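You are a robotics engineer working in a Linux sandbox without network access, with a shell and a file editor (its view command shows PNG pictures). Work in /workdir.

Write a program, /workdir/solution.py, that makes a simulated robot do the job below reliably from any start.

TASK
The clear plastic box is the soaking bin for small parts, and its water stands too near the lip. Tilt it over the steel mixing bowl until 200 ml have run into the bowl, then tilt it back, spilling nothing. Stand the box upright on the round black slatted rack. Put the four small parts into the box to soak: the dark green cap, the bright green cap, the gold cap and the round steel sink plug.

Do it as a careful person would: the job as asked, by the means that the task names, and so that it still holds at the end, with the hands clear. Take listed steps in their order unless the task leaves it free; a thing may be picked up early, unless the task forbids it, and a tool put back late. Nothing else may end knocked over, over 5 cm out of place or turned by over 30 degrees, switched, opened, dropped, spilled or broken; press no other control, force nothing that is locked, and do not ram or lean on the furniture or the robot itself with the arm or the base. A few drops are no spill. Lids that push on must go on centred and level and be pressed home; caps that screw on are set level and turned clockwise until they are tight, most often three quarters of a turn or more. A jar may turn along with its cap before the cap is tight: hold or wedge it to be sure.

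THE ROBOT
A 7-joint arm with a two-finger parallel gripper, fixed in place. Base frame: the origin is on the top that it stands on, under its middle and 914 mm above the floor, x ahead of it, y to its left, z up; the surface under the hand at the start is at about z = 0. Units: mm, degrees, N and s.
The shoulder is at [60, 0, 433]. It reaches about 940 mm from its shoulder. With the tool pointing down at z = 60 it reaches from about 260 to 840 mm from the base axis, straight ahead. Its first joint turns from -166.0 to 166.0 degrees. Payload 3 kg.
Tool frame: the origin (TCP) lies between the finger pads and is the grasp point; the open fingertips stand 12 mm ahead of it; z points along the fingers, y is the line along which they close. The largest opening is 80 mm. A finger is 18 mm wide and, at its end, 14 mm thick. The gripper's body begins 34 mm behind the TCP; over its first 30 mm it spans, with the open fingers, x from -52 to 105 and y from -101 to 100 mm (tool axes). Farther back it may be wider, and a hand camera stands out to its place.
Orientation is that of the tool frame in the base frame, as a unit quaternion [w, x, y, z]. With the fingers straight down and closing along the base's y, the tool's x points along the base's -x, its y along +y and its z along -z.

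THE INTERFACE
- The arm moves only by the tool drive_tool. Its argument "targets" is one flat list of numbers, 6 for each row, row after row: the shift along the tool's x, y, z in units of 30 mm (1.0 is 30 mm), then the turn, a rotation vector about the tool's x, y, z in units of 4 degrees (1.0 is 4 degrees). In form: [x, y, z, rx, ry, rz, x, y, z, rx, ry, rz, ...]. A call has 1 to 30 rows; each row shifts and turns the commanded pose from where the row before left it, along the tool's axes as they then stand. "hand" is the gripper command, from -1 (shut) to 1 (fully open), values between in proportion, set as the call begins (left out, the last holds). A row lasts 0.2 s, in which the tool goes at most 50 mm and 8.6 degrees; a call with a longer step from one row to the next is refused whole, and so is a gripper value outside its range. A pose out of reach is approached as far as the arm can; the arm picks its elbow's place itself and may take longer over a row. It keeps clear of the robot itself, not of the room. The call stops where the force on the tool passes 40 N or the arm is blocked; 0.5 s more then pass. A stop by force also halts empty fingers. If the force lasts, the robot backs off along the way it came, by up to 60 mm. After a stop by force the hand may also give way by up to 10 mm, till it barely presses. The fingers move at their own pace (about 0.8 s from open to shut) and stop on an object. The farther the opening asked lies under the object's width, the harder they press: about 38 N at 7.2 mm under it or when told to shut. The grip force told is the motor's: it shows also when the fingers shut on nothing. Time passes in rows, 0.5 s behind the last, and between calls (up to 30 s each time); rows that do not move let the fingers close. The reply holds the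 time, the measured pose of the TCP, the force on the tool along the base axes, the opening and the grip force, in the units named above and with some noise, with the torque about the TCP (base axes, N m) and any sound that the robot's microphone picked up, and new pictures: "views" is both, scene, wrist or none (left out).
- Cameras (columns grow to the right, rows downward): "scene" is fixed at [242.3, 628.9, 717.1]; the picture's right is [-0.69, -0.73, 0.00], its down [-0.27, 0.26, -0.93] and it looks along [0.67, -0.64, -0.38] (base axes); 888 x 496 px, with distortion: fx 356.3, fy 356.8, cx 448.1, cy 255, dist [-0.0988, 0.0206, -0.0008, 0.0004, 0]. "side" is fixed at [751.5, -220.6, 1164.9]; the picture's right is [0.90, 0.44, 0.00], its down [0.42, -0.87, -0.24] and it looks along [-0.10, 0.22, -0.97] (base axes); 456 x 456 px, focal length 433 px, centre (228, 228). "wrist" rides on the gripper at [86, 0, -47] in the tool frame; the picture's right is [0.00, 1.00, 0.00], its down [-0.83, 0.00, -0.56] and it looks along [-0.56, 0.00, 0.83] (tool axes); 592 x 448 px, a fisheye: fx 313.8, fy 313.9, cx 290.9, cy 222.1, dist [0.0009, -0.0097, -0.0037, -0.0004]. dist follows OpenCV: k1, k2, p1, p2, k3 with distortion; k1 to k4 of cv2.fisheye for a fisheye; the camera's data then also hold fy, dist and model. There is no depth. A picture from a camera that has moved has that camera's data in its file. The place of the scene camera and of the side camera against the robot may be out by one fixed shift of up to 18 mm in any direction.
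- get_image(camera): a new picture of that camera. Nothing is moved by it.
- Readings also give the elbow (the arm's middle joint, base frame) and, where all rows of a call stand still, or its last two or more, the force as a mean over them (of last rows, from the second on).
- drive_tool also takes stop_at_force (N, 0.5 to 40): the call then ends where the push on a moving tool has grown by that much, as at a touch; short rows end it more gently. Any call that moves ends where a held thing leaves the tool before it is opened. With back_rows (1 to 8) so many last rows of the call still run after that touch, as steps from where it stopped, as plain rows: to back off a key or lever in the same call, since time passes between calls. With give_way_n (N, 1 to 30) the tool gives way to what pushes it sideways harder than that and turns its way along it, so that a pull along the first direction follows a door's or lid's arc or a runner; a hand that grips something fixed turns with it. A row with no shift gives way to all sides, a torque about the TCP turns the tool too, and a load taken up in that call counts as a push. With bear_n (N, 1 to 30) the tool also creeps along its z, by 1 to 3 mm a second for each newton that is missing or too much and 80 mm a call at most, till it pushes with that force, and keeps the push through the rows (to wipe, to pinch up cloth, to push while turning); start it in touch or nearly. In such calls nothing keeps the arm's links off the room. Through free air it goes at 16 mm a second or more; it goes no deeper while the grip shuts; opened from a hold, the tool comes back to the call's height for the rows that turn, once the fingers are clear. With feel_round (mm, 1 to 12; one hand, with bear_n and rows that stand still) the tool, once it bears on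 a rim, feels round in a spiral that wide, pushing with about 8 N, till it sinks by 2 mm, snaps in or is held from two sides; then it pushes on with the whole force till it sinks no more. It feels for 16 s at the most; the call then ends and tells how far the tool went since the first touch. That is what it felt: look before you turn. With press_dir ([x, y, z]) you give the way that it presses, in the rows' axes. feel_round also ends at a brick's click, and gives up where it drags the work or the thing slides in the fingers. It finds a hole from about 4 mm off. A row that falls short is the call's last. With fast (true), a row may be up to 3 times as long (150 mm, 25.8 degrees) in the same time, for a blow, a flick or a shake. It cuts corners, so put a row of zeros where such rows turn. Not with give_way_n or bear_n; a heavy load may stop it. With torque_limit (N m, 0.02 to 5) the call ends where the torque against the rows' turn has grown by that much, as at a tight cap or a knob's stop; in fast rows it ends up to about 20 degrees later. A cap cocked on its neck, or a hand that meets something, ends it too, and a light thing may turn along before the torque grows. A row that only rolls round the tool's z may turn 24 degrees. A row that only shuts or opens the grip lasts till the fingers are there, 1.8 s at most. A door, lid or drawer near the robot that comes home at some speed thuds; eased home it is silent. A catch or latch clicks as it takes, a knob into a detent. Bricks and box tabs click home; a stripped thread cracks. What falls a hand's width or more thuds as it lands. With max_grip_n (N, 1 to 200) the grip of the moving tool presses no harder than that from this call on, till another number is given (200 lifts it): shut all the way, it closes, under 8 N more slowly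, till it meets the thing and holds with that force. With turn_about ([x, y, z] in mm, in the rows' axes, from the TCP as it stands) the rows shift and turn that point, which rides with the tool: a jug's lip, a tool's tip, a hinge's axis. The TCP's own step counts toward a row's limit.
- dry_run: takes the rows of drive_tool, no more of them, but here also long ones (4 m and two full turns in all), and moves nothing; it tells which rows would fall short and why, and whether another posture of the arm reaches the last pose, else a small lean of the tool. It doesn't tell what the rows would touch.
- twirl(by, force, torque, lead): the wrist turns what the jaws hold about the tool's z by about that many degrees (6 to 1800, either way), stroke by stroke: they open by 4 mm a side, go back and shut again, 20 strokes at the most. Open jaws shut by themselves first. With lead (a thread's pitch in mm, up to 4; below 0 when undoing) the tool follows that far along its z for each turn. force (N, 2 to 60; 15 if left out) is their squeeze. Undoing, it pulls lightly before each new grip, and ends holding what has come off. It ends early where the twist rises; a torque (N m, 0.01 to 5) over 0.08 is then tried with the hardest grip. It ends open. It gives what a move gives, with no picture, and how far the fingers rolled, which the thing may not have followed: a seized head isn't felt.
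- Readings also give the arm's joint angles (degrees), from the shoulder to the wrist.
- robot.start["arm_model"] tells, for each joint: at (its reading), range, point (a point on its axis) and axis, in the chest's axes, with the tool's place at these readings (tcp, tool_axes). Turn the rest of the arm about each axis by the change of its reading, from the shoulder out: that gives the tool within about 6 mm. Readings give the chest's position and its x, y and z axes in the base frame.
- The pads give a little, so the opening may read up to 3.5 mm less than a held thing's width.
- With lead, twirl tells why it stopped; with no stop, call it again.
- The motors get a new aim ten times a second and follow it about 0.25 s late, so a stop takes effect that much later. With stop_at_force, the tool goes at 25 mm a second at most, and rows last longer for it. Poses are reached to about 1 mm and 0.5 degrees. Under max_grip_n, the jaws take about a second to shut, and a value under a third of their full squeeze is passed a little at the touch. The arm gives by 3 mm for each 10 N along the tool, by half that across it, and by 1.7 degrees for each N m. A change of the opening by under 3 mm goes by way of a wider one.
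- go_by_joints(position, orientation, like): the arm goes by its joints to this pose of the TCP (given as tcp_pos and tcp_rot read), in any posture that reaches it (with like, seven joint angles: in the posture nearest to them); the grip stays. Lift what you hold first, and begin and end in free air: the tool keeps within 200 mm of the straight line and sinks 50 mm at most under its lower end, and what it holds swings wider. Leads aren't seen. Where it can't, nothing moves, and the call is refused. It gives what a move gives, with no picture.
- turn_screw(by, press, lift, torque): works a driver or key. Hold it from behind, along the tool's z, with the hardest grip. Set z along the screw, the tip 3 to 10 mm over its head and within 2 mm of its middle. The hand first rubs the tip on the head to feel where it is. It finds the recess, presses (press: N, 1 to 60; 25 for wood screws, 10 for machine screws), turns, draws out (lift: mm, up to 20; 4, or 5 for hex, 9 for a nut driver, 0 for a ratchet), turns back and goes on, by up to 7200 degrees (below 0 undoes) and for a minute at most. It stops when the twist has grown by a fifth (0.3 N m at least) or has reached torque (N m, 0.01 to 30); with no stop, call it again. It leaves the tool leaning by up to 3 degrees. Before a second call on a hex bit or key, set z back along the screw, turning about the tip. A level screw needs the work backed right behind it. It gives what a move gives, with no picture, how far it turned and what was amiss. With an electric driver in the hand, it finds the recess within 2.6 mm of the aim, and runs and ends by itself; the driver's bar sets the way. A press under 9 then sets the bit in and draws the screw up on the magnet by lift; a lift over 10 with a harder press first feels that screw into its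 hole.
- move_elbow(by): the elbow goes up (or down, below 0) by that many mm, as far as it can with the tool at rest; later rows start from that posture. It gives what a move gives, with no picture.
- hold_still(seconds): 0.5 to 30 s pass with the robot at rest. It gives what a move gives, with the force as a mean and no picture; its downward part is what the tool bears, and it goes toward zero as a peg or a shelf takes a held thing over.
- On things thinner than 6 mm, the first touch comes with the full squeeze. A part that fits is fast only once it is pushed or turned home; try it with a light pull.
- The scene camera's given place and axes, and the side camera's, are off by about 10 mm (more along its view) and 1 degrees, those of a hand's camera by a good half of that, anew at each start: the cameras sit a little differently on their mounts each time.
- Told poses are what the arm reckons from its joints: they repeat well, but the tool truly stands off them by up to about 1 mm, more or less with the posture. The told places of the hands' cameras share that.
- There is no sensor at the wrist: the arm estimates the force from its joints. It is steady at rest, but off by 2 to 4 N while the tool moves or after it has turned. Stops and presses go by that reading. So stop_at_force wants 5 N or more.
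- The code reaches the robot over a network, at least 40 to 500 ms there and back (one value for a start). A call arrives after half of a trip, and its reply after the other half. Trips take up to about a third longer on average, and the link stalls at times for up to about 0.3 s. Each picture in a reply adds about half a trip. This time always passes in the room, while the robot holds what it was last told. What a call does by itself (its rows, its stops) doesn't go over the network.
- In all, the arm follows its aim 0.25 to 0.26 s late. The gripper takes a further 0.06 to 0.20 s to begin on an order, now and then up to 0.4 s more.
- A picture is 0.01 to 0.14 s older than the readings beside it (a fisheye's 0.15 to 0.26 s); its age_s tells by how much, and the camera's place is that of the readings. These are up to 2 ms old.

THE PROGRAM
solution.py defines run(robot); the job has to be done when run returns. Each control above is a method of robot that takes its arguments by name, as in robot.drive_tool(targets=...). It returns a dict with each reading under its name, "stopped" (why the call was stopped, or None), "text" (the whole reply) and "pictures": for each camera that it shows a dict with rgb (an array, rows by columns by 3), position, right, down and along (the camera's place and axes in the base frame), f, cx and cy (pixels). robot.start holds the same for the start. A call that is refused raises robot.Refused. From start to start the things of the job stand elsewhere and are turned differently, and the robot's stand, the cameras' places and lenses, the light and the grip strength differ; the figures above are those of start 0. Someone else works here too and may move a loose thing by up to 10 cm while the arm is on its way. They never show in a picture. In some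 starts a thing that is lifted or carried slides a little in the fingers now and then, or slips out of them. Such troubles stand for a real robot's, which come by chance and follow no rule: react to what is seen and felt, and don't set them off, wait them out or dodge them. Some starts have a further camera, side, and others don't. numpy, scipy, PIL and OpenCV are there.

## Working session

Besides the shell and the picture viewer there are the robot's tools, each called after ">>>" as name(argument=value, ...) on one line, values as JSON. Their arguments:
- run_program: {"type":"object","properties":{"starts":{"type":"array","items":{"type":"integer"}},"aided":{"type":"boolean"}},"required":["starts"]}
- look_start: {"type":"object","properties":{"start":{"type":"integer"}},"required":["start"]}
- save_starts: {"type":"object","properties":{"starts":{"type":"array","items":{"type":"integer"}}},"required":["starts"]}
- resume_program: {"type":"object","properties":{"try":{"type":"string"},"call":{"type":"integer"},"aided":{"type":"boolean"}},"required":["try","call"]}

Start 0 reads:
time: 0.0
tcp_pos: [400.0, -273.5, 379.5]
tcp_rot: [-0.001, 0.0, 1.0, 0.001]
wrist_force: [0.0, 0.0, 0.0]
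ft_torque: [0.0, 0.0, 0.0]
grip_width: 80.0
gripper_force: 0.1
joint angles: [15.6, -25.2, -52.7, 142.6, -24.0, 55.9, -20.3]
elbow: [-8.2, -87.0, 740.1]
chest position: [-0.0, 0.0, 433.0]
chest axes: [[1.0, 0.0, 0.0], [0.0, 1.0, 0.0], [0.0, 0.0, 1.0]]
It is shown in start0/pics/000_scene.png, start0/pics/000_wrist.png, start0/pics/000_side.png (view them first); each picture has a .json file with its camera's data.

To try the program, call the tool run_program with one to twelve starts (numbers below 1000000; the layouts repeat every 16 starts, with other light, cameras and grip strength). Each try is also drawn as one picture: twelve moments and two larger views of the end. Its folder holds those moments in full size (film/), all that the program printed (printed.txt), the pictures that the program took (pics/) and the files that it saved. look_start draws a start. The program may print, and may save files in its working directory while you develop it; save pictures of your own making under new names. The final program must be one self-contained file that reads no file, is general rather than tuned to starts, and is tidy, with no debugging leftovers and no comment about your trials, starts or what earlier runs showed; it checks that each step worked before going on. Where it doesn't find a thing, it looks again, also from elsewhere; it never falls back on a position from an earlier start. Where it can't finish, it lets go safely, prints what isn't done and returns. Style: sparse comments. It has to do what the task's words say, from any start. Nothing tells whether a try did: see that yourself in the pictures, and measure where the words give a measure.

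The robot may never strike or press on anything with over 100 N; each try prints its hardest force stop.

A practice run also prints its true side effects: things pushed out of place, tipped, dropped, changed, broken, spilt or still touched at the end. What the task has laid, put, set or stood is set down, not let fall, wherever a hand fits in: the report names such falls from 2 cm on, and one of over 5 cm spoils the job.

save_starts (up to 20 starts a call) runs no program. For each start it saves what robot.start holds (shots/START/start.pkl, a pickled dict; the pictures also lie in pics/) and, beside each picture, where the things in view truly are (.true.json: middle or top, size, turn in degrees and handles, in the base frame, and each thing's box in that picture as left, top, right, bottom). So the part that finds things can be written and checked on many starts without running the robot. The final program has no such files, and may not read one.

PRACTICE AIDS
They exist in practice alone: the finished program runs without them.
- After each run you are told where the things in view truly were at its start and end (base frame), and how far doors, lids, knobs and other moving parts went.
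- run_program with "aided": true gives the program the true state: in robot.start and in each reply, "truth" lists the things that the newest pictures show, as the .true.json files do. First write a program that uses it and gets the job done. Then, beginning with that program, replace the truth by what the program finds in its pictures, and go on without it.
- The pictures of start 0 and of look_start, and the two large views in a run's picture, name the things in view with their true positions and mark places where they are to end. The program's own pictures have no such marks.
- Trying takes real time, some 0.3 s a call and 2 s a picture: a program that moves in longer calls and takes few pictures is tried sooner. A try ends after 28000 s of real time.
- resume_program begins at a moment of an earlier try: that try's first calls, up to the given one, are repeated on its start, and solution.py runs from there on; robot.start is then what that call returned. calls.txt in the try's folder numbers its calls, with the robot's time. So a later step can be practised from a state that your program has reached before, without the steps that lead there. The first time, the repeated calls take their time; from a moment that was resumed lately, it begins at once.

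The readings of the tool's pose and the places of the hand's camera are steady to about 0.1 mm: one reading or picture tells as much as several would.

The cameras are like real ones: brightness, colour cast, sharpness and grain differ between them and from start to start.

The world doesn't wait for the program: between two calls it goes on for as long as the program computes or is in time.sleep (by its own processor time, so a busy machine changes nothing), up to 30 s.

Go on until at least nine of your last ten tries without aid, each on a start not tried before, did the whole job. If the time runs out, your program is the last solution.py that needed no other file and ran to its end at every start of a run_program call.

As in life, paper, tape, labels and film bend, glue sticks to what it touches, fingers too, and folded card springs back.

```bash
cd /workdir; ls -laR . | head -50; cat start0/pics/*.json; nproc; free -g; python3 -c "import cv2, scipy, numpy; print(cv2.__version__, scipy.__version__, numpy.__version__)"; python3 --version
```

```text
.:
total 16
drwxr-xr-x  4 agent agent 4096 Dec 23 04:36 .
drwxr-xr-x 22 root  root  4096 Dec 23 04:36 ..
drwxr-xr-x  2 agent agent 4096 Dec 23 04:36 pics
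drwxr-xr-x  3 agent agent 4096 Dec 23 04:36 start0

./pics:
total 8
drwxr-xr-x 2 agent agent 4096 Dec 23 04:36 .
drwxr-xr-x 4 agent agent 4096 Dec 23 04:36 ..

./start0:
total 12
drwxr-xr-x 3 agent agent 4096 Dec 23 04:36 .
drwxr-xr-x 4 agent agent 4096 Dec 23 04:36 ..
drwxr-xr-x 2 agent agent 4096 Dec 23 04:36 pics

./start0/pics:
total 1536
drwxr-xr-x 2 agent agent   4096 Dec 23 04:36 .
drwxr-xr-x 3 agent agent   4096 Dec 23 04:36 ..
-rw-r--r-- 1 agent agent    275 Jan  1  1970 000_scene.json
-rw-r--r-- 1 agent agent 660419 Jan  1  1970 000_scene.png
-rw-r--r-- 1 agent agent    195 Jan  1  1970 000_side.json
-rw-r--r-- 1 agent agent 411495 Jan  1  1970 000_side.png
-rw-r--r-- 1 agent agent    271 Jan  1  1970 000_wrist.json
-rw-r--r-- 1 agent agent 473583 Jan  1  1970 000_wrist.png
{"position": [242.3, 628.9, 717.1], "right": [-0.6855, -0.7281, 0.0], "down": [-0.2734, 0.2574, -0.9268], "along": [0.6748, -0.6353, -0.3755], "f": 356.3, "cx": 448.1, "cy": 255.0, "fy": 356.8, "dist": [-0.0988, 0.0206, -0.0008, 0.0004, 0], "model": "radial", "age_s": 0.045}{"position": [751.5, -220.6, 1164.9], "right": [0.8997, 0.4366, 0.0], "down": [0.4239, -0.8736, -0.2391], "along": [-0.1044, 0.2151, -0.971], "f": 432.8, "cx": 228.0, "cy": 228.0, "age_s": 0.036}{"position": [314.1, -273.0, 426.7], "right": [-0.0002, 1.0, 0.0004], "down": [0.8268, -0.0001, 0.5625], "along": [0.5625, 0.0004, -0.8268], "f": 313.8, "cx": 290.9, "cy": 222.1, "fy": 313.9, "dist": [0.0009, -0.0097, -0.0037, -0.0004], "model": "fisheye", "age_s": 0.21}2
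               total        used        free      shared  buff/cache   available
Mem:               3           0           3           0           0           3
Swap:              0           0           0
4.12.0 1.16.1 2.3.5
Python 3.13.15
```

View /workdir/start0/pics/000_scene.png

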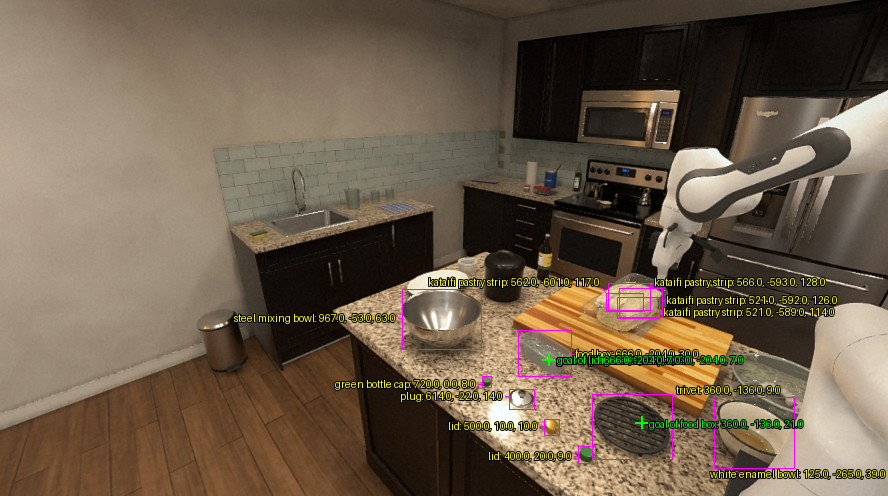

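View /workdir/start0/pics/000_wrist.png

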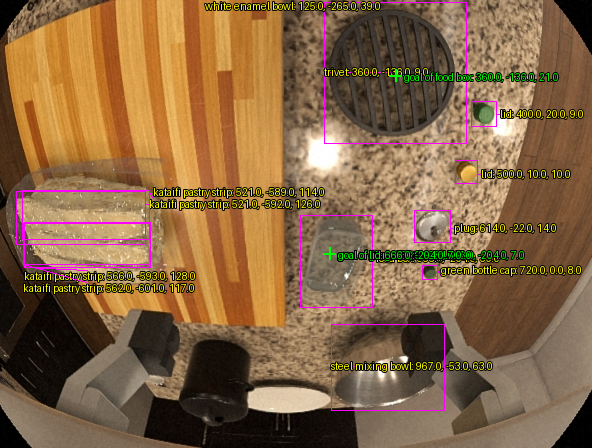

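View /workdir/start0/pics/000_side.png

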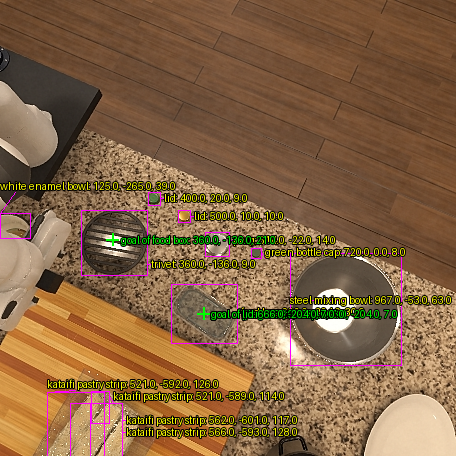

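>>> save_starts(starts=[0,1,2,3,4,5,6,7,8,9,10,11,12,13,14,15])

```text
shots/0: start.pkl, pics/000_scene.true.json, pics/000_wrist.true.json, pics/000_side.true.json
shots/1: start.pkl, pics/000_scene.true.json, pics/000_wrist.true.json, pics/000_side.true.json
shots/2: start.pkl, pics/000_scene.true.json, pics/000_wrist.true.json, pics/000_side.true.json
shots/3: start.pkl, pics/000_scene.true.json, pics/000_wrist.true.json, pics/000_side.true.json
shots/4: start.pkl, pics/000_scene.true.json, pics/000_wrist.true.json, pics/000_side.true.json
shots/5: start.pkl, pics/000_scene.true.json, pics/000_wrist.true.json, pics/000_side.true.json
shots/6: start.pkl, pics/000_scene.true.json, pics/000_wrist.true.json, pics/000_side.true.json
shots/7: start.pkl, pics/000_scene.true.json, pics/000_wrist.true.json, pics/000_side.true.json
shots/8: start.pkl, pics/000_scene.true.json, pics/000_wrist.true.json, pics/000_side.true.json
shots/9: start.pkl, pics/000_scene.true.json, pics/000_wrist.true.json, pics/000_side.true.json
shots/10: start.pkl, pics/000_scene.true.json, pics/000_wrist.true.json, pics/000_side.true.json
shots/11: start.pkl, pics/000_scene.true.json, pics/000_wrist.true.json, pics/000_side.true.json
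shots/12: start.pkl, pics/000_scene.true.json, pics/000_wrist.true.json, pics/000_side.true.json
shots/13: start.pkl, pics/000_scene.true.json, pics/000_wrist.true.json, pics/000_side.true.json
shots/14: start.pkl, pics/000_scene.true.json, pics/000_wrist.true.json, pics/000_side.true.json
shots/15: start.pkl, pics/000_scene.true.json, pics/000_wrist.true.json, pics/000_side.true.json
```

```bash
cd /workdir; ls -R shots/0 shots/1; cat shots/0/pics/000_wrist.true.json; echo; python3 -c "
import pickle
d=pickle.load(open('shots/0/start.pkl','rb'))
for k,v in d.items():
    if k=='pictures':
        for c,p in v.items(): print(c,{a:(b if a!='rgb' else b.shape) for a,b in p.items()})
    else: print(k,v)
"
```

```text
shots/0:
pics
start.pkl

shots/0/pics:
000_scene.json
000_scene.png
000_scene.true.json
000_side.json
000_side.png
000_side.true.json
000_wrist.json
000_wrist.png
000_wrist.true.json

shots/1:
pics
start.pkl

shots/1/pics:
000_scene.json
000_scene.png
000_scene.true.json
000_side.json
000_side.png
000_side.true.json
000_wrist.json
000_wrist.png
000_wrist.true.json
{"time_s": 0.0, "things": [{"name": "food box", "centre": [666.0, -204.0, 30.0], "size": [162.0, 90.0, 61.0], "yaw": 171.0, "tilt": 0, "foot_top_z": [0.0, 61.0], "box": [300, 215, 372, 307]}, {"name": "steel mixing bowl", "centre": [967.0, -53.0, 63.0], "size": [260.0, 256.0, 125.0], "yaw": -94.0, "tilt": 0, "foot_top_z": [0.0, 125.0], "box": [331, 324, 444, 410]}, {"name": "trivet", "centre": [360.0, -136.0, 9.0], "size": [180.0, 180.0, 18.0], "yaw": 15.0, "tilt": 0, "foot_top_z": [0.0, 18.0], "box": [324, 2, 466, 143]}, {"name": "green bottle cap", "centre": [720.0, 0.0, 8.0], "size": [25.0, 25.0, 16.0], "yaw": -180.0, "tilt": 0, "foot_top_z": [0.0, 16.0], "box": [422, 265, 437, 279]}, {"name": "plug",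 "centre": [614.0, -22.0, 14.0], "size": [68.0, 68.0, 27.0], "yaw": 32.0, "tilt": 0, "foot_top_z": [0.0, 27.0], "handles": [[614.0, -22.0, 23.0]], "box": [414, 210, 450, 242]}, {"name": "lid", "centre": [500.0, 10.0, 10.0], "size": [33.0, 33.0, 20.0], "yaw": -180.0, "tilt": 0, "foot_top_z": [0.0, 20.0], "box": [455, 160, 477, 183]}, {"name": "lid", "centre": [400.0, 20.0, 9.0], "size": [32.0, 32.0, 18.0], "yaw": -180.0, "tilt": 0, "foot_top_z": [0.0, 18.0], "box": [471, 101, 496, 126]}, {"name": "kataifi pastry strip", "centre": [521.0, -592.0, 126.0], "corners": [[520.0, -698.0, 122.0], [549.0, -488.0, 118.0], [521.0, -483.0, 120.0], [491.0, -696.0, 118.0]], "top_z": 137.0, "box": [16, 191, 145, 244]}, {"name": "kataifi pastry strip", "centre": [521.0, -589.0, 114.0], "corners": [[523.0, -696.0, 111.0], [554.0, -487.0, 108.0], [524.0, -483.0, 102.0], [502.0, -705.0, 110.0]], "top_z": 124.0, "box": [22, 190, 149, 239]}, {"name": "kataifi pastry strip", "centre": [566.0, -593.0, 128.0], "corners": [[566.0, -701.0, 122.0], [595.0, -492.0, 119.0], [578.0, -477.0, 121.0], [535.0, -698.0, 128.0]], "top_z": 138.0, "box": [24, 222, 150, 267]}, {"name": "white enamel bowl", "centre": [125.0, -265.0, 39.0], "size": [160.0, 156.0, 78.0], "yaw": -180.0, "tilt": 0, "foot_top_z": [0.0, 78.0], "box": [205, -121, 401, -45]}, {"name": "kataifi pastry strip", "centre": [562.0, -601.0, 117.0], "corners": [[549.0, -715.0, 113.0], [595.0, -495.0, 111.0], [564.0, -490.0, 108.0], [531.0, -699.0, 112.0]], "top_z": 126.0, "box": [23, 223, 150, 264]}]}
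stopped None
text time: 0.0
tcp_pos: [400.0, -273.5, 379.5]
tcp_rot: [-0.001, 0.0, 1.0, 0.001]
wrist_force: [0.0, 0.0, 0.0]
ft_torque: [0.0, 0.0, 0.0]
grip_width: 80.0
gripper_force: 0.1
joint angles: [15.6, -25.2, -52.7, 142.6, -24.0, 55.9, -20.3]
elbow: [-8.2, -87.0, 740.1]
chest position: [-0.0, 0.0, 433.0]
chest axes: [[1.0, 0.0, 0.0], [0.0, 1.0, 0.0], [0.0, 0.0, 1.0]]
time 0.0
tcp_pos [400.0, -273.5, 379.5]
tcp_rot [-0.001, 0.0, 1.0, 0.001]
wrist_force [0.0, 0.0, 0.0]
ft_torque [0.0, 0.0, 0.0]
grip_width 80.0
gripper_force 0.1
joint angles [15.6, -25.2, -52.7, 142.6, -24.0, 55.9, -20.3]
elbow [-8.2, -87.0, 740.1]
chest position [-0.0, 0.0, 433.0]
chest axes [[1.0, 0.0, 0.0], [0.0, 1.0, 0.0], [0.0, 0.0, 1.0]]
scene {'position': array([242.3, 628.9, 717.1]), 'right': array([-0.6855, -0.7281,  0.    ]), 'down': array([-0.2734,  0.2574, -0.9268]), 'along': array([ 0.6748, -0.6353, -0.3755]), 'f': 356.3, 'cx': 448.1, 'cy': 255.0, 'fy': 356.8, 'dist': array([-0.0988,  0.0206, -0.0008,  0.0004,  0.    ]), 'model': 'radial', 'age_s': 0.045, 'rgb': (496, 888, 3)}
wrist {'position': array([ 314.1, -273. ,  426.7]), 'right': array([-2.e-04,  1.e+00,  4.e-04]), 'down': array([ 8.268e-01, -1.000e-04,  5.625e-01]), 'along': array([ 5.625e-01,  4.000e-04, -8.268e-01]), 'f': 313.8, 'cx': 290.9, 'cy': 222.1, 'fy': 313.9, 'dist': array([ 0.0009, -0.0097, -0.0037, -0.0004]), 'model': 'fisheye', 'age_s': 0.21, 'rgb': (448, 592, 3)}
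side {'position': array([ 751.5, -220.6, 1164.9]), 'right': array([0.8997, 0.4366, 0.    ]), 'down': array([ 0.4239, -0.8736, -0.2391]), 'along': array([-0.1044,  0.2151, -0.971 ]), 'f': 432.8, 'cx': 228.0, 'cy': 228.0, 'age_s': 0.036, 'rgb': (456, 456, 3)}
arm_model {'at': [15.57, -25.16, -52.73, 142.6, -24.04, 55.86, -20.3], 'range': [[-164.0, 164.0], [-99.0, 99.0], [-164.0, 164.0], [6.0, 174.0], [-164.0, 164.0], [-33.0, 179.0], [-209.0, 119.0]], 'point': [[60.0, 0.0, 0.0], [60.0, 0.0, 0.0], [-69.4, -36.1, 286.0], [-8.3, -87.2, 307.3], [317.7, -243.1, 153.5], [317.7, -243.1, 153.5], [400.2, -273.4, 46.3]], 'axis': [[0.0, 0.0, 1.0], [-0.2685, 0.9633, 0.0], [-0.4096, -0.1142, 0.9051], [0.5313, 0.7767, 0.3384], [0.7758, -0.2855, -0.5627], [0.3466, 0.938, 0.0018], [-0.001, 0.0023, -1.0]], 'slides': [False, False, False, False, False, False, False], 'tcp': [400.1, -273.2, -53.7], 'tool_axes': [[-1.0, -0.0004, 0.001], [-0.0004, 1.0, 0.0023], [-0.001, 0.0023, -1.0]]}
```

```bash
cd /workdir; cat > summ.py <<'E'
import json,pickle,glob
for s in range(16):
    d=pickle.load(open(f'shots/{s}/start.pkl','rb'))
    print('==',s,d['tcp_pos'],d['tcp_rot'],list(d['pictures']),d['chest position'],d['joint angles'])
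    T={}
    for f in sorted(glob.glob(f'shots/{s}/pics/*.true.json')):
        for t in json.load(open(f))['things']:
            if 'kataifi' in t['name']: continue
            T[(t['name'],tuple(t['centre']))]=t
    for k,t in sorted(T.items()): print('   ',t['name'],t['centre'],t.get('size'),t.get('yaw'),t.get('tilt'),t.get('foot_top_z'),t.get('handles',''))
E
python3 summ.py
```

```text
== 0 [400.0, -273.5, 379.5] [-0.001, 0.0, 1.0, 0.001] ['scene', 'wrist', 'side'] [-0.0, 0.0, 433.0] [15.6, -25.2, -52.7, 142.6, -24.0, 55.9, -20.3]
    food box [666.0, -204.0, 30.0] [162.0, 90.0, 61.0] 171.0 0 [0.0, 61.0] 
    green bottle cap [720.0, 0.0, 8.0] [25.0, 25.0, 16.0] -180.0 0 [0.0, 16.0] 
    lid [400.0, 20.0, 9.0] [32.0, 32.0, 18.0] -180.0 0 [0.0, 18.0] 
    lid [500.0, 10.0, 10.0] [33.0, 33.0, 20.0] -180.0 0 [0.0, 20.0] 
    plug [614.0, -22.0, 14.0] [68.0, 68.0, 27.0] 32.0 0 [0.0, 27.0] [[614.0, -22.0, 23.0]]
    steel mixing bowl [967.0, -53.0, 63.0] [260.0, 256.0, 125.0] -94.0 0 [0.0, 125.0] 
    trivet [360.0, -136.0, 9.0] [180.0, 180.0, 18.0] 15.0 0 [0.0, 18.0] 
    white enamel bowl [125.0, -265.0, 39.0] [160.0, 156.0, 78.0] -180.0 0 [0.0, 78.0] 
== 1 [215.0, 447.0, 364.5] [0.001, 0.0, 1.0, -0.001] ['scene', 'wrist', 'side'] [0.1, 0.0, 433.0] [67.8, -7.7, 3.0, 138.1, 0.4, 49.7, 70.6]
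    food box [488.0, 259.0, 30.0] [162.0, 90.0, 61.0] -49.0 0 [0.0, 61.0] 
    green bottle cap [474.0, 474.0, 8.0] [25.0, 25.0, 16.0] -135.0 0 [0.0, 16.0] 
    lid [233.0, 262.0, 9.0] [32.0, 32.0, 18.0] -135.0 0 [0.0, 18.0] 
    lid [311.0, 325.0, 10.0] [33.0, 33.0, 20.0] -135.0 0 [0.0, 20.0] 
    plug [544.0, 422.0, 14.0] [68.0, 68.0, 27.0] -153.0 0 [0.0, 27.0] [[544.0, 422.0, 23.0]]
    steel mixing bowl [735.0, 576.0, 63.0] [260.0, 256.0, 125.0] -128.0 0 [0.0, 125.0] 
    trivet [341.0, 119.0, 9.0] [180.0, 180.0, 18.0] -145.0 0 [0.0, 18.0] 
== 2 [169.6, 457.9, 377.4] [0.0, 0.0, 1.0, 0.001] ['scene', 'wrist', 'side'] [-0.0, 0.1, 433.1] [73.5, -9.3, 2.9, 137.7, 0.6, 51.5, 76.1]
    food box [537.0, 324.0, 30.0] [162.0, 90.0, 61.0] 20.0 0 [0.0, 61.0] 
    green bottle cap [509.0, 509.0, 8.0] [25.0, 25.0, 16.0] -135.0 0 [0.0, 16.0] 
    lid [269.0, 297.0, 9.0] [32.0, 32.0, 18.0] -135.0 0 [0.0, 18.0] 
    lid [346.0, 361.0, 10.0] [33.0, 33.0, 20.0] -135.0 0 [0.0, 20.0] 
    plug [304.0, 453.0, 14.0] [68.0, 68.0, 27.0] 46.0 0 [0.0, 27.0] [[304.0, 453.0, 23.0]]
    steel mixing bowl [665.0, 644.0, 63.0] [260.0, 256.0, 125.0] -14.0 0 [0.0, 125.0] 
    trivet [320.0, 160.0, 9.0] [180.0, 180.0, 18.0] 39.0 0 [0.0, 18.0] 
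== 3 [413.3, 74.9, 449.5] [0.0, 0.0, 1.0, 0.0] ['scene', 'wrist', 'side'] [0.1, -0.0, 433.0] [24.6, -35.1, -11.4, 148.7, -7.1, 66.0, 18.2]
    food box [551.0, 289.0, 30.0] [162.0, 90.0, 61.0] 25.0 0 [0.0, 61.0] 
    green bottle cap [509.0, 509.0, 8.0] [25.0, 25.0, 16.0] -135.0 0 [0.0, 16.0] 
    lid [269.0, 297.0, 9.0] [32.0, 32.0, 18.0] -135.0 0 [0.0, 18.0] 
    lid [346.0, 361.0, 10.0] [33.0, 33.0, 20.0] -135.0 0 [0.0, 20.0] 
    plug [357.0, 466.0, 14.0] [68.0, 68.0, 27.0] 78.0 0 [0.0, 27.0] [[357.0, 466.0, 23.0]]
    steel mixing bowl [639.0, 624.0, 63.0] [260.0, 256.0, 125.0] 45.0 0 [0.0, 125.0] 
    trivet [347.0, 149.0, 9.0] [180.0, 180.0, 18.0] 37.0 0 [0.0, 18.0] 
== 4 [344.4, -329.6, 414.3] [0.0, 0.0, 1.0, 0.0] ['scene', 'wrist', 'side'] [-0.0, -0.0, 433.1] [-49.1, -18.2, -0.2, 140.9, 0.0, 57.4, -49.3]
    butcher block board [440.0, -515.0, 19.0] [610.0, 460.0, 38.0] 180.0 0 [0.0, 38.0] 
    clear plastic bag [463.0, -599.0, 88.0] None None None None 
    food box [607.0, -184.0, 30.0] [162.0, 90.0, 61.0] -98.0 0 [0.0, 61.0] 
    green bottle cap [620.0, 0.0, 8.0] [25.0, 25.0, 16.0] -180.0 0 [0.0, 16.0] 
    lid [300.0, 20.0, 9.0] [32.0, 32.0, 18.0] -180.0 0 [0.0, 18.0] 
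    lid [400.0, 10.0, 10.0] [33.0, 33.0, 20.0] -180.0 0 [0.0, 20.0] 
    plug [362.0, 101.0, 14.0] [68.0, 68.0, 27.0] -12.0 0 [0.0, 27.0] [[362.0, 101.0, 23.0]]
    steel mixing bowl [878.0, -116.0, 63.0] [260.0, 256.0, 125.0] -89.0 0 [0.0, 125.0] 
    trivet [356.0, -157.0, 9.0] [180.0, 180.0, 18.0] -89.0 0 [0.0, 18.0] 
== 5 [456.3, 300.4, 368.8] [0.0, 0.0, 1.0, 0.0] ['scene', 'wrist', 'side'] [-0.0, -0.1, 433.0] [34.9, -4.2, 2.3, 133.3, 0.2, 50.9, 37.1]
    food box [731.0, -173.0, 30.0] [162.0, 90.0, 61.0] 92.0 0 [0.0, 61.0] 
    green bottle cap [770.0, 0.0, 8.0] [25.0, 25.0, 16.0] 180.0 0 [0.0, 16.0] 
    lid [450.0, 20.0, 9.0] [32.0, 32.0, 18.0] 180.0 0 [0.0, 18.0] 
    lid [550.0, 10.0, 10.0] [33.0, 33.0, 20.0] 180.0 0 [0.0, 20.0] 
    plug [514.0, 95.0, 14.0] [68.0, 68.0, 27.0] -33.0 0 [0.0, 27.0] [[514.0, 95.0, 23.0]]
    steel mixing bowl [972.0, -28.0, 63.0] [260.0, 256.0, 125.0] -30.0 0 [0.0, 125.0] 
    trivet [413.0, -112.0, 9.0] [180.0, 180.0, 18.0] 180.0 0 [0.0, 18.0] 
== 6 [441.0, -132.7, 389.6] [0.0, 0.001, 1.0, 0.0] ['scene', 'wrist', 'side'] [-0.1, -0.1, 432.8] [-18.3, -22.3, -0.9, 148.4, -0.4, 53.8, -18.8]
    food box [630.0, -128.0, 30.0] [162.0, 90.0, 61.0] -48.0 0 [0.0, 61.0] 
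    green bottle cap [620.0, 0.0, 8.0] [25.0, 25.0, 16.0] 180.0 0 [0.0, 16.0] 
    lid [300.0, 20.0, 9.0] [32.0, 32.0, 18.0] 180.0 0 [0.0, 18.0] 
    lid [400.0, 10.0, 10.0] [33.0, 33.0, 20.0] 180.0 0 [0.0, 20.0] 
    plug [484.0, 77.0, 14.0] [68.0, 68.0, 27.0] 27.0 0 [0.0, 27.0] [[484.0, 77.0, 23.0]]
    steel mixing bowl [884.0, -95.0, 63.0] [260.0, 256.0, 125.0] -5.0 0 [0.0, 125.0] 
    trivet [310.0, -170.0, 9.0] [180.0, 180.0, 18.0] 88.0 0 [0.0, 18.0] 
== 7 [413.2, -254.9, 448.7] [0.001, 0.001, 1.0, 0.0] ['scene', 'wrist', 'side'] [-0.1, 0.1, 432.8] [-12.3, -21.8, -21.6, 137.3, -8.8, 63.3, -28.5]
    food box [742.0, -203.0, 30.0] [162.0, 90.0, 61.0] -180.0 0 [0.0, 61.0] 
    green bottle cap [770.0, 0.0, 8.0] [25.0, 25.0, 16.0] 180.0 0 [0.0, 16.0] 
    lid [450.0, 20.0, 9.0] [32.0, 32.0, 18.0] 180.0 0 [0.0, 18.0] 
    lid [550.0, 10.0, 10.0] [33.0, 33.0, 20.0] 180.0 0 [0.0, 20.0] 
    plug [606.0, 91.0, 14.0] [68.0, 68.0, 27.0] -80.0 0 [0.0, 27.0] [[606.0, 91.0, 23.0]]
    steel mixing bowl [970.0, -100.0, 63.0] [260.0, 256.0, 125.0] 180.0 0 [0.0, 125.0] 
    trivet [266.0, -52.0, 9.0] [180.0, 180.0, 18.0] -13.0 0 [0.0, 18.0] 
== 8 [281.6, -260.2, 417.6] [0.0, 0.0, 1.0, 0.0] ['scene', 'wrist', 'side'] [0.0, 0.1, 433.1] [-49.6, -36.8, 0.0, 155.3, 0.0, 61.5, -49.6]
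    food box [655.0, -189.0, 30.0] [162.0, 90.0, 61.0] 158.0 0 [0.0, 61.0] 
    green bottle cap [720.0, 0.0, 8.0] [25.0, 25.0, 16.0] -180.0 0 [0.0, 16.0] 
    lid [400.0, 20.0, 9.0] [32.0, 32.0, 18.0] -180.0 0 [0.0, 18.0] 
    lid [500.0, 10.0, 10.0] [33.0, 33.0, 20.0] -180.0 0 [0.0, 20.0] 
    plug [708.0, 94.0, 14.0] [68.0, 68.0, 27.0] -149.0 0 [0.0, 27.0] [[708.0, 94.0, 23.0]]
    steel mixing bowl [936.0, -73.0, 63.0] [260.0, 256.0, 125.0] -80.0 0 [0.0, 125.0] 
    trivet [422.0, -126.0, 9.0] [180.0, 180.0, 18.0] -96.0 0 [0.0, 18.0] 
    white enamel bowl [125.0, -265.0, 39.0] [160.0, 156.0, 78.0] -180.0 0 [0.0, 78.0] 
== 9 [429.9, -224.1, 400.7] [0.0, 0.0, 1.0, 0.0] ['scene', 'wrist', 'side'] [0.1, 0.1, 433.1] [-0.2, -20.4, -29.8, 142.2, -12.0, 56.3, -21.7]
    food box [573.0, -130.0, 30.0] [162.0, 90.0, 61.0] -9.0 0 [0.0, 61.0] 
    green bottle cap [720.0, 0.0, 8.0] [25.0, 25.0, 16.0] -180.0 0 [0.0, 16.0] 
    lid [400.0, 20.0, 9.0] [32.0, 32.0, 18.0] -180.0 0 [0.0, 18.0] 
    lid [500.0, 10.0, 10.0] [33.0, 33.0, 20.0] -180.0 0 [0.0, 20.0] 
    plug [700.0, 96.0, 14.0] [68.0, 68.0, 27.0] -171.0 0 [0.0, 27.0] [[700.0, 96.0, 23.0]]
    steel mixing bowl [947.0, 4.0, 63.0] [260.0, 256.0, 125.0] 154.0 0 [0.0, 125.0] 
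    trivet [266.0, -29.0, 9.0] [180.0, 180.0, 18.0] 178.0 0 [0.0, 18.0] 
== 10 [410.9, 258.0, 360.0] [0.0, 0.0, 1.0, 0.002] ['scene', 'wrist', 'side'] [0.0, -0.0, 433.0] [34.6, -13.8, 1.7, 145.3, 0.8, 48.4, 35.7]
    food box [498.0, 315.0, 30.0] [162.0, 90.0, 61.0] -137.0 0 [0.0, 61.0] 
    green bottle cap [474.0, 474.0, 8.0] [25.0, 25.0, 16.0] -135.0 0 [0.0, 16.0] 
    lid [233.0, 262.0, 9.0] [32.0, 32.0, 18.0] -135.0 0 [0.0, 18.0] 
    lid [311.0, 325.0, 10.0] [33.0, 33.0, 20.0] -135.0 0 [0.0, 20.0] 
    plug [305.0, 444.0, 14.0] [68.0, 68.0, 27.0] -121.0 0 [0.0, 27.0] [[305.0, 444.0, 23.0]]
    steel mixing bowl [638.0, 617.0, 63.0] [260.0, 256.0, 125.0] -47.0 0 [0.0, 125.0] 
    trivet [308.0, 126.0, 9.0] [180.0, 180.0, 18.0] -53.0 0 [0.0, 18.0] 
== 11 [81.2, 521.6, 373.5] [0.0, 0.0, 1.0, 0.0] ['scene', 'wrist', 'side'] [-0.1, 0.1, 433.0] [87.3, -0.5, 0.4, 128.2, 0.0, 52.3, 87.6]
    food box [609.0, 374.0, 30.0] [162.0, 90.0, 61.0] -36.0 0 [0.0, 61.0] 
    green bottle cap [509.0, 509.0, 8.0] [25.0, 25.0, 16.0] -135.0 0 [0.0, 16.0] 
    lid [269.0, 297.0, 9.0] [32.0, 32.0, 18.0] -135.0 0 [0.0, 18.0] 
    lid [346.0, 361.0, 10.0] [33.0, 33.0, 20.0] -135.0 0 [0.0, 20.0] 
    plug [377.0, 457.0, 14.0] [68.0, 68.0, 27.0] -111.0 0 [0.0, 27.0] [[377.0, 457.0, 23.0]]
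    steel mixing bowl [702.0, 626.0, 63.0] [260.0, 256.0, 125.0] -125.0 0 [0.0, 125.0] 
    trivet [409.0, 193.0, 9.0] [180.0, 180.0, 18.0] -29.0 0 [0.0, 18.0] 
== 12 [462.9, 215.8, 362.4] [0.0, 0.0, 1.0, 0.0] ['scene', 'wrist', 'side'] [-0.0, -0.0, 433.0] [24.7, -10.3, 3.4, 141.2, 0.8, 49.1, 27.5]
    food box [503.0, 331.0, 30.0] [162.0, 90.0, 61.0] 122.0 0 [0.0, 61.0] 
    green bottle cap [509.0, 509.0, 8.0] [25.0, 25.0, 16.0] -135.0 0 [0.0, 16.0] 
    lid [269.0, 297.0, 9.0] [32.0, 32.0, 18.0] -135.0 0 [0.0, 18.0] 
    lid [346.0, 361.0, 10.0] [33.0, 33.0, 20.0] -135.0 0 [0.0, 20.0] 
    plug [410.0, 513.0, 14.0] [68.0, 68.0, 27.0] -153.0 0 [0.0, 27.0] [[410.0, 513.0, 23.0]]
    steel mixing bowl [692.0, 621.0, 63.0] [260.0, 256.0, 125.0] -71.0 0 [0.0, 125.0] 
    trivet [327.0, 144.0, 9.0] [180.0, 180.0, 18.0] 63.0 0 [0.0, 18.0] 
== 13 [261.7, 410.7, 364.6] [0.0, 0.0, 1.0, 0.0] ['scene', 'wrist', 'side'] [-0.1, 0.1, 433.0] [62.4, -10.4, 1.4, 141.0, 0.3, 49.4, 63.6]
    food box [572.0, 326.0, 30.0] [162.0, 90.0, 61.0] -150.0 0 [0.0, 61.0] 
    green bottle cap [474.0, 474.0, 8.0] [25.0, 25.0, 16.0] -135.0 0 [0.0, 16.0] 
    lid [233.0, 262.0, 9.0] [32.0, 32.0, 18.0] -135.0 0 [0.0, 18.0] 
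    lid [311.0, 325.0, 10.0] [33.0, 33.0, 20.0] -135.0 0 [0.0, 20.0] 
    plug [338.0, 458.0, 14.0] [68.0, 68.0, 27.0] 171.0 0 [0.0, 27.0] [[338.0, 458.0, 23.0]]
    steel mixing bowl [638.0, 669.0, 63.0] [260.0, 256.0, 125.0] 129.0 0 [0.0, 125.0] 
    trivet [308.0, 130.0, 9.0] [180.0, 180.0, 18.0] 37.0 0 [0.0, 18.0] 
== 14 [484.4, 14.2, 375.0] [-0.002, 0.0, 1.0, 0.001] ['scene', 'wrist', 'side'] [-0.1, -0.2, 433.0] [0.3, -17.0, 1.6, 145.9, 0.7, 51.2, 1.4]
    butcher block board [711.0, -18.0, 19.0] [610.0, 460.0, 38.0] -135.0 0 [0.0, 38.0] 
    clear plastic bag [786.0, -60.0, 88.0] None None None None 
    food box [538.0, 366.0, 30.0] [162.0, 90.0, 61.0] -47.0 0 [0.0, 61.0] 
    green bottle cap [474.0, 474.0, 8.0] [25.0, 25.0, 16.0] -135.0 0 [0.0, 16.0] 
    lid [233.0, 262.0, 9.0] [32.0, 32.0, 18.0] -135.0 0 [0.0, 18.0] 
    lid [311.0, 325.0, 10.0] [33.0, 33.0, 20.0] -135.0 0 [0.0, 20.0] 
    plug [436.0, 214.0, 14.0] [68.0, 68.0, 27.0] 171.0 0 [0.0, 27.0] [[436.0, 214.0, 23.0]]
    steel mixing bowl [735.0, 604.0, 63.0] [260.0, 256.0, 125.0] 129.0 0 [0.0, 125.0] 
    trivet [296.0, 113.0, 9.0] [180.0, 180.0, 18.0] 41.0 0 [0.0, 18.0] 
== 15 [348.3, 257.3, 425.5] [0.0, 0.0, 1.0, 0.0] ['scene', 'wrist', 'side'] [-0.0, -0.2, 433.0] [40.2, -28.1, 1.5, 147.7, 0.8, 60.4, 41.1]
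    food box [571.0, -130.0, 30.0] [162.0, 90.0, 61.0] -88.0 0 [0.0, 61.0] 
    green bottle cap [620.0, 0.0, 8.0] [25.0, 25.0, 16.0] 180.0 0 [0.0, 16.0] 
    lid [300.0, 20.0, 9.0] [32.0, 32.0, 18.0] 180.0 0 [0.0, 18.0] 
    lid [400.0, 10.0, 10.0] [33.0, 33.0, 20.0] 180.0 0 [0.0, 20.0] 
    plug [588.0, 89.0, 14.0] [68.0, 68.0, 27.0] 41.0 0 [0.0, 27.0] [[588.0, 89.0, 23.0]]
    steel mixing bowl [870.0, -105.0, 63.0] [260.0, 256.0, 125.0] -70.0 0 [0.0, 125.0] 
    trivet [342.0, -112.0, 9.0] [180.0, 180.0, 18.0] 178.0 0 [0.0, 18.0] 
```

```bash
cd /workdir; mkdir -p v; cat > mont.py <<'E'
import cv2,numpy as np,sys
def mont(files,cols,out,scale=1):
    ims=[cv2.imread(f) for f in files]
    ims=[cv2.resize(i,None,fx=scale,fy=scale,interpolation=cv2.INTER_AREA if scale<1 else cv2.INTER_CUBIC) for i in ims]
    h=max(i.shape[0] for i in ims);w=max(i.shape[1] for i in ims)
    rows=(len(ims)+cols-1)//cols
    M=np.zeros((rows*h,cols*w,3),np.uint8)
    for k,i in enumerate(ims):
        M[k//cols*h:k//cols*h+i.shape[0],k%cols*w:k%cols*w+i.shape[1]]=i
    cv2.imwrite(out,M)
if __name__=='__main__':
    mont(sys.argv[4:],int(sys.argv[2]),sys.argv[1],float(sys.argv[3]))
E
python3 mont.py v/w1.png 3 1 shots/{0,1,2,3,4,5,6,7,8}/pics/000_wrist.png;python3 mont.py v/w2.png 3 1 shots/{9,10,11,12,13,14,15}/pics/000_wrist.png; python3 mont.py v/s1.png 4 1 shots/{0,1,2,3,4,5,6,7,8,9,10,11}/pics/000_side.png
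```

```text
(no output)
```

View /workdir/v/w1.png

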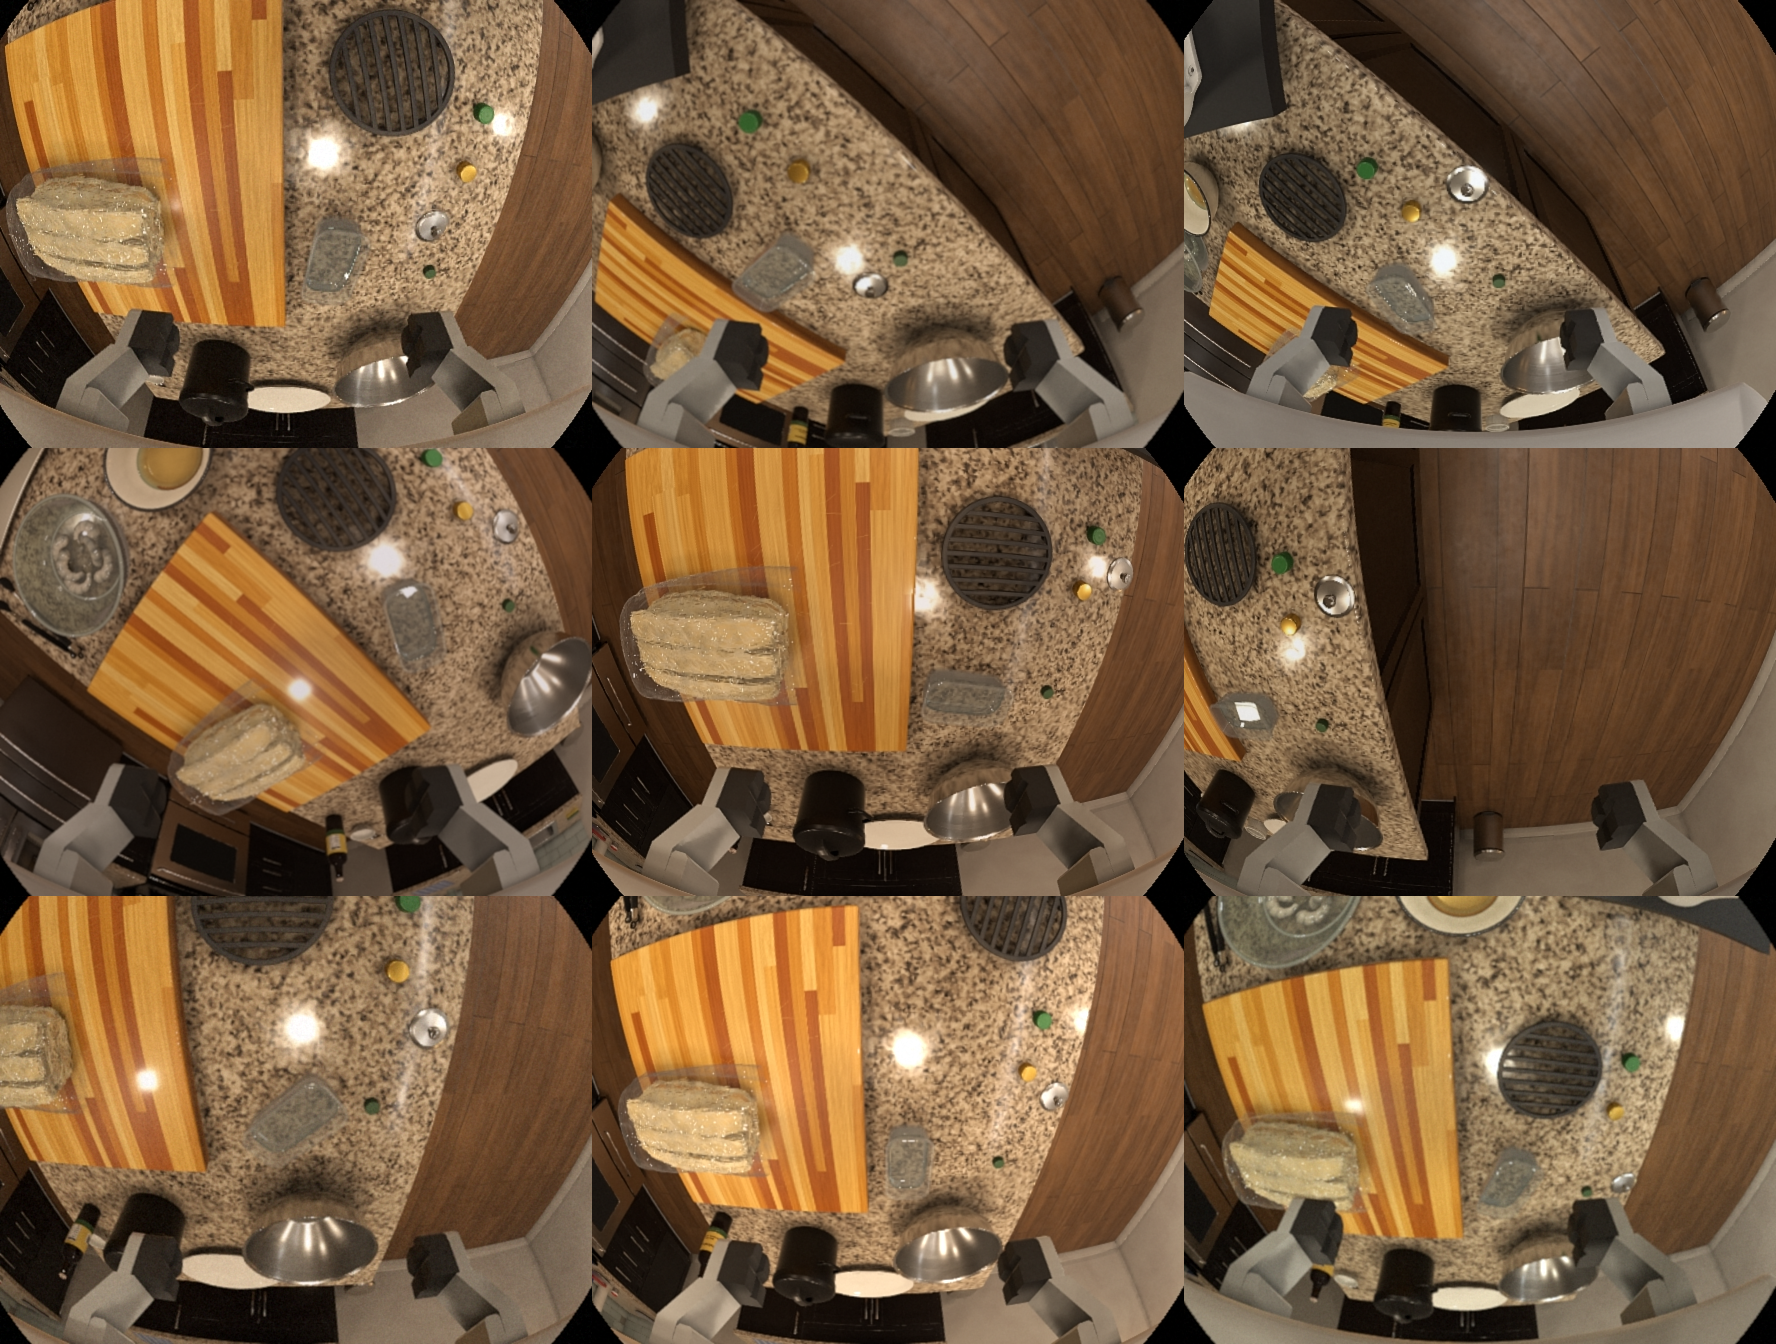

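View /workdir/v/s1.png

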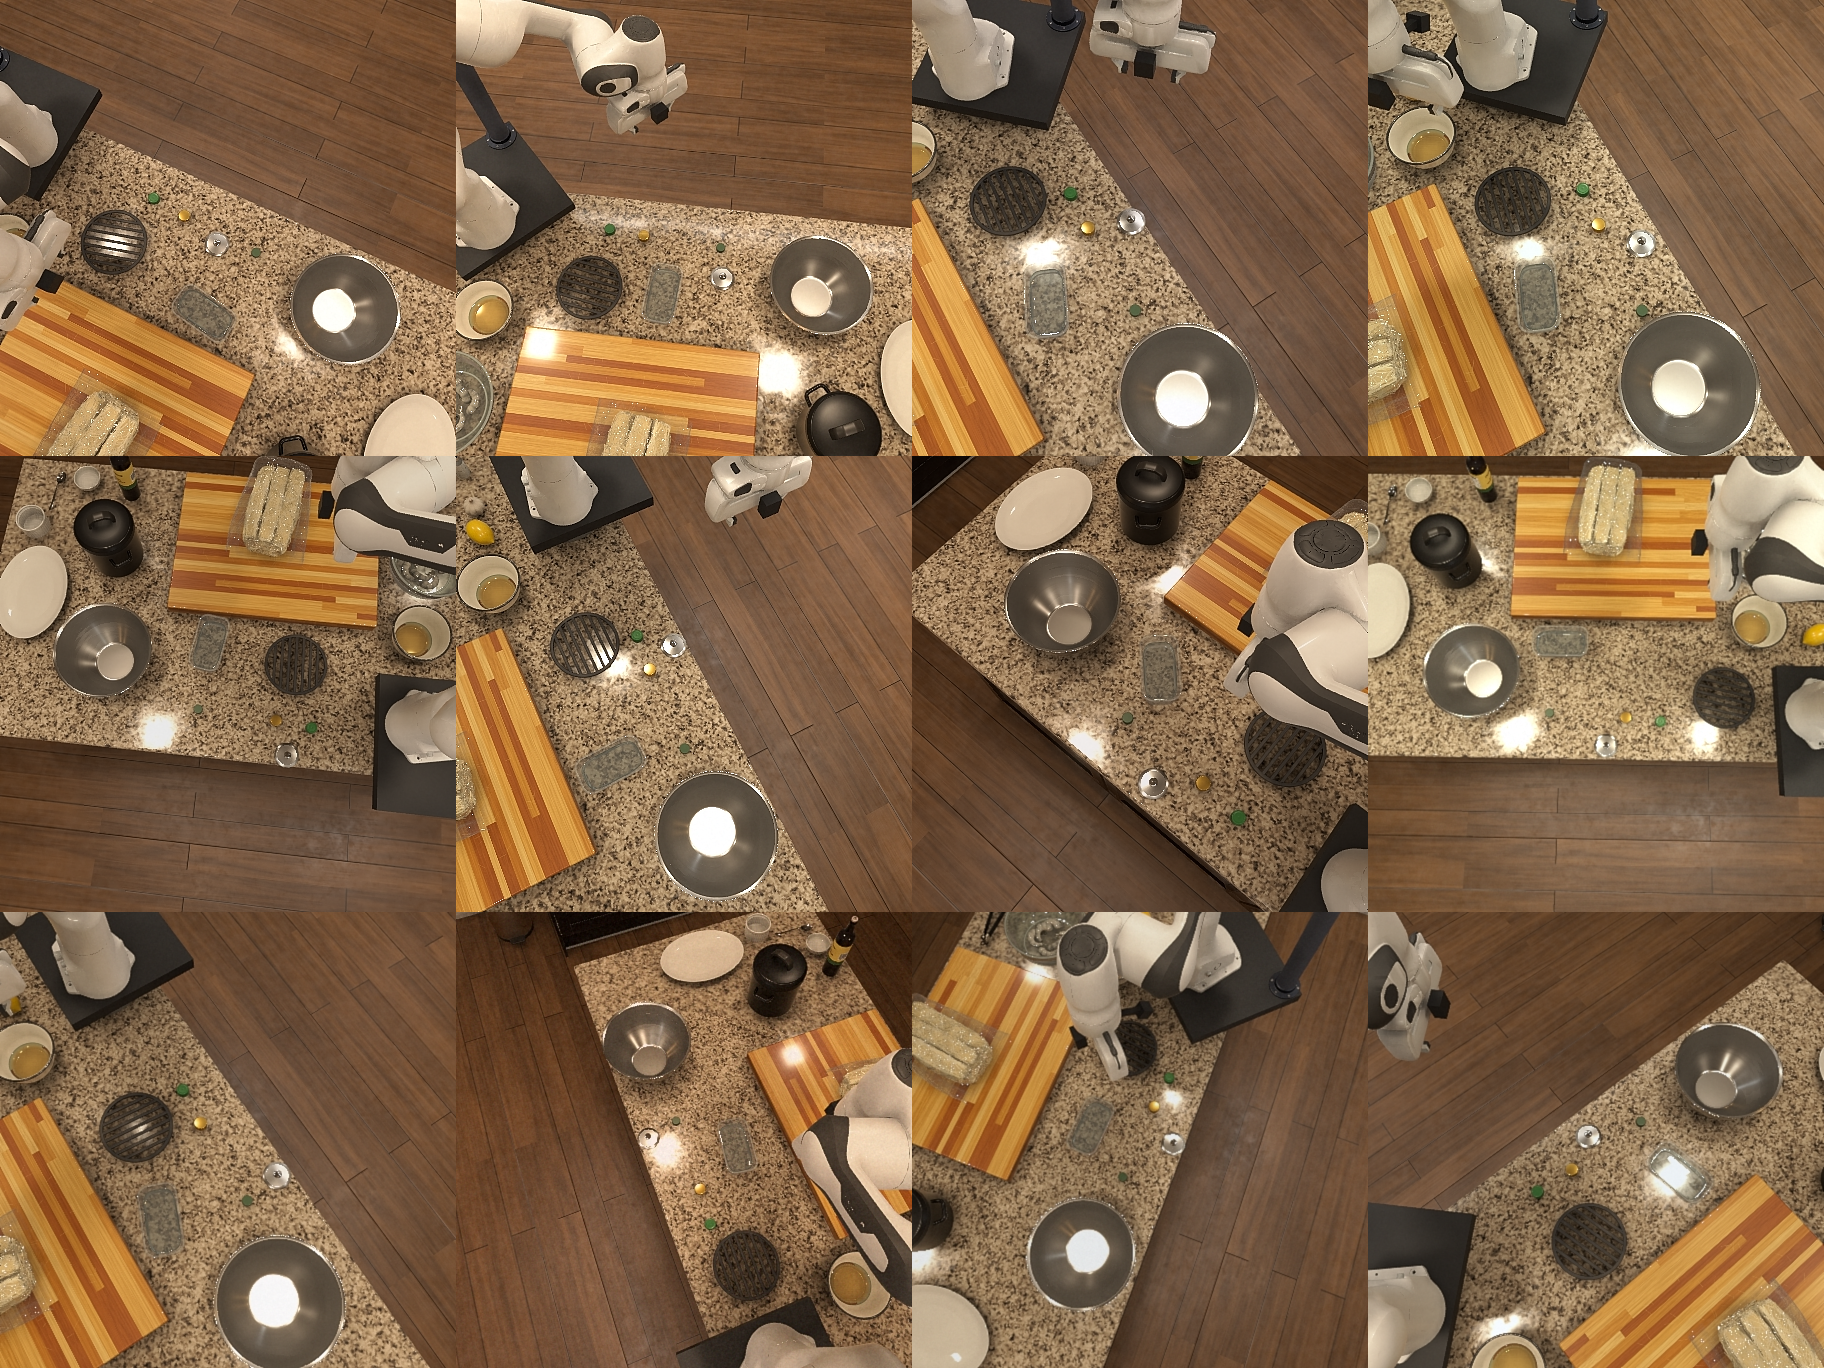

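```bash
cd /workdir; cat > lib.py <<'E'
import numpy as np, cv2, time
from scipy.spatial.transform import Rotation as Rot

def rv(v): return Rot.from_rotvec(np.radians(v)).as_matrix()
def qmat(q): return Rot.from_quat([q[1], q[2], q[3], q[0]]).as_matrix()
def down(yaw, lean=0.0):
    return rv([0, 0, yaw]) @ rv([0, -lean, 0]) @ np.diag([-1.0, 1, -1])

class Arm:
    def __init__(s, robot):
        s.r = robot; s.take(robot.start); s.p, s.R = s.mp.copy(), s.mR.copy()
    def take(s, o):
        s.o = o; s.mp = np.array(o['tcp_pos'], float); s.mR = qmat(o['tcp_rot']); return o
    def rows(s, poses):
        out = []; p, R = s.p, s.R
        for q, Q in poses:
            out += list(R.T @ (q - p) / 30) + list(np.degrees(Rot.from_matrix(R.T @ Q).as_rotvec()) / 4)
            p, R = q, Q
        return [float(x) for x in out]
    def path(s, p, R, v=45, w=8, n=None):
        p = np.array(p, float)
        d = Rot.from_matrix(R @ s.R.T).as_rotvec()
        n = n or max(1, int(np.ceil(max(np.linalg.norm(p - s.p) / v, np.degrees(np.linalg.norm(d)) / w))))
        return [(s.p + (p - s.p) * k / n, Rot.from_rotvec(d * k / n).as_matrix() @ s.R) for k in range(1, n + 1)]
    def run(s, poses, **kw):
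        views = kw.pop('views', None)
        while poses:
            c, poses = poses[:30], poses[30:]
            k = dict(kw)
            if views and not poses: k['views'] = views
            o = s.take(s.r.drive_tool(targets=s.rows(c), **k))
            s.p, s.R = c[-1]
            err = np.linalg.norm(s.mp - s.p)
            if o['stopped'] or err > 5:
                print('STOP', o['stopped'], err, o['text']); s.p, s.R = s.mp.copy(), s.mR.copy(); break
        return o
    def go(s, p, R=None, v=45, w=8, still=0, **kw):
        R = s.R if R is None else R
        P = s.path(p, R, v, w)
        return s.run(P + [P[-1]] * still, **kw)
def thing(o, name):
    return [t for t in o['truth'] if t['name'] == name]
E
cat > e1.py <<'E'
def run(robot):
    a = Arm(robot)
    T = robot.start['truth']
    print(type(T), T)
    if isinstance(T, dict): T = T['things']
    g = lambda n: [t for t in T if t['name'] == n]
    b = g('food box')[0]; c = np.array(b['centre'])
    yaw = (b['yaw'] + 90) % 180 - 90
    def view(tgt, yaw, lean, dist):
        R = down(yaw, lean)
        al = R @ np.array([-0.5625, 0, 0.8268])
        cam = np.array(tgt) - al * dist
        p = cam - R @ np.array([86, 0, -47])
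        o = a.go(p, R, still=2, views='wrist')
        print(p.round(1), o['text'])
    view(c, yaw, -34, 250)
    view(c, yaw, -34, 170)
    view(c, yaw, 0, 190)
    view(c, yaw, 20, 220)
    a.go(a.p + [0,0,100])
    view(c, yaw-90, 0, 190)
    view(c, yaw-90, 25, 220)
    a.go(a.p + [0,0,100])
    for t in g('plug') + g('lid') + g('green bottle cap'):
        view(t['centre'], 0, 0, 130)
    view(g('plug')[0]['centre'], 0, 20, 150)
    a.go(a.p + [0,0,100])
    view(g('trivet')[0]['centre'], 0, 0, 220)
E
cat lib.py e1.py > solution.py
```

```text
(no output)
```

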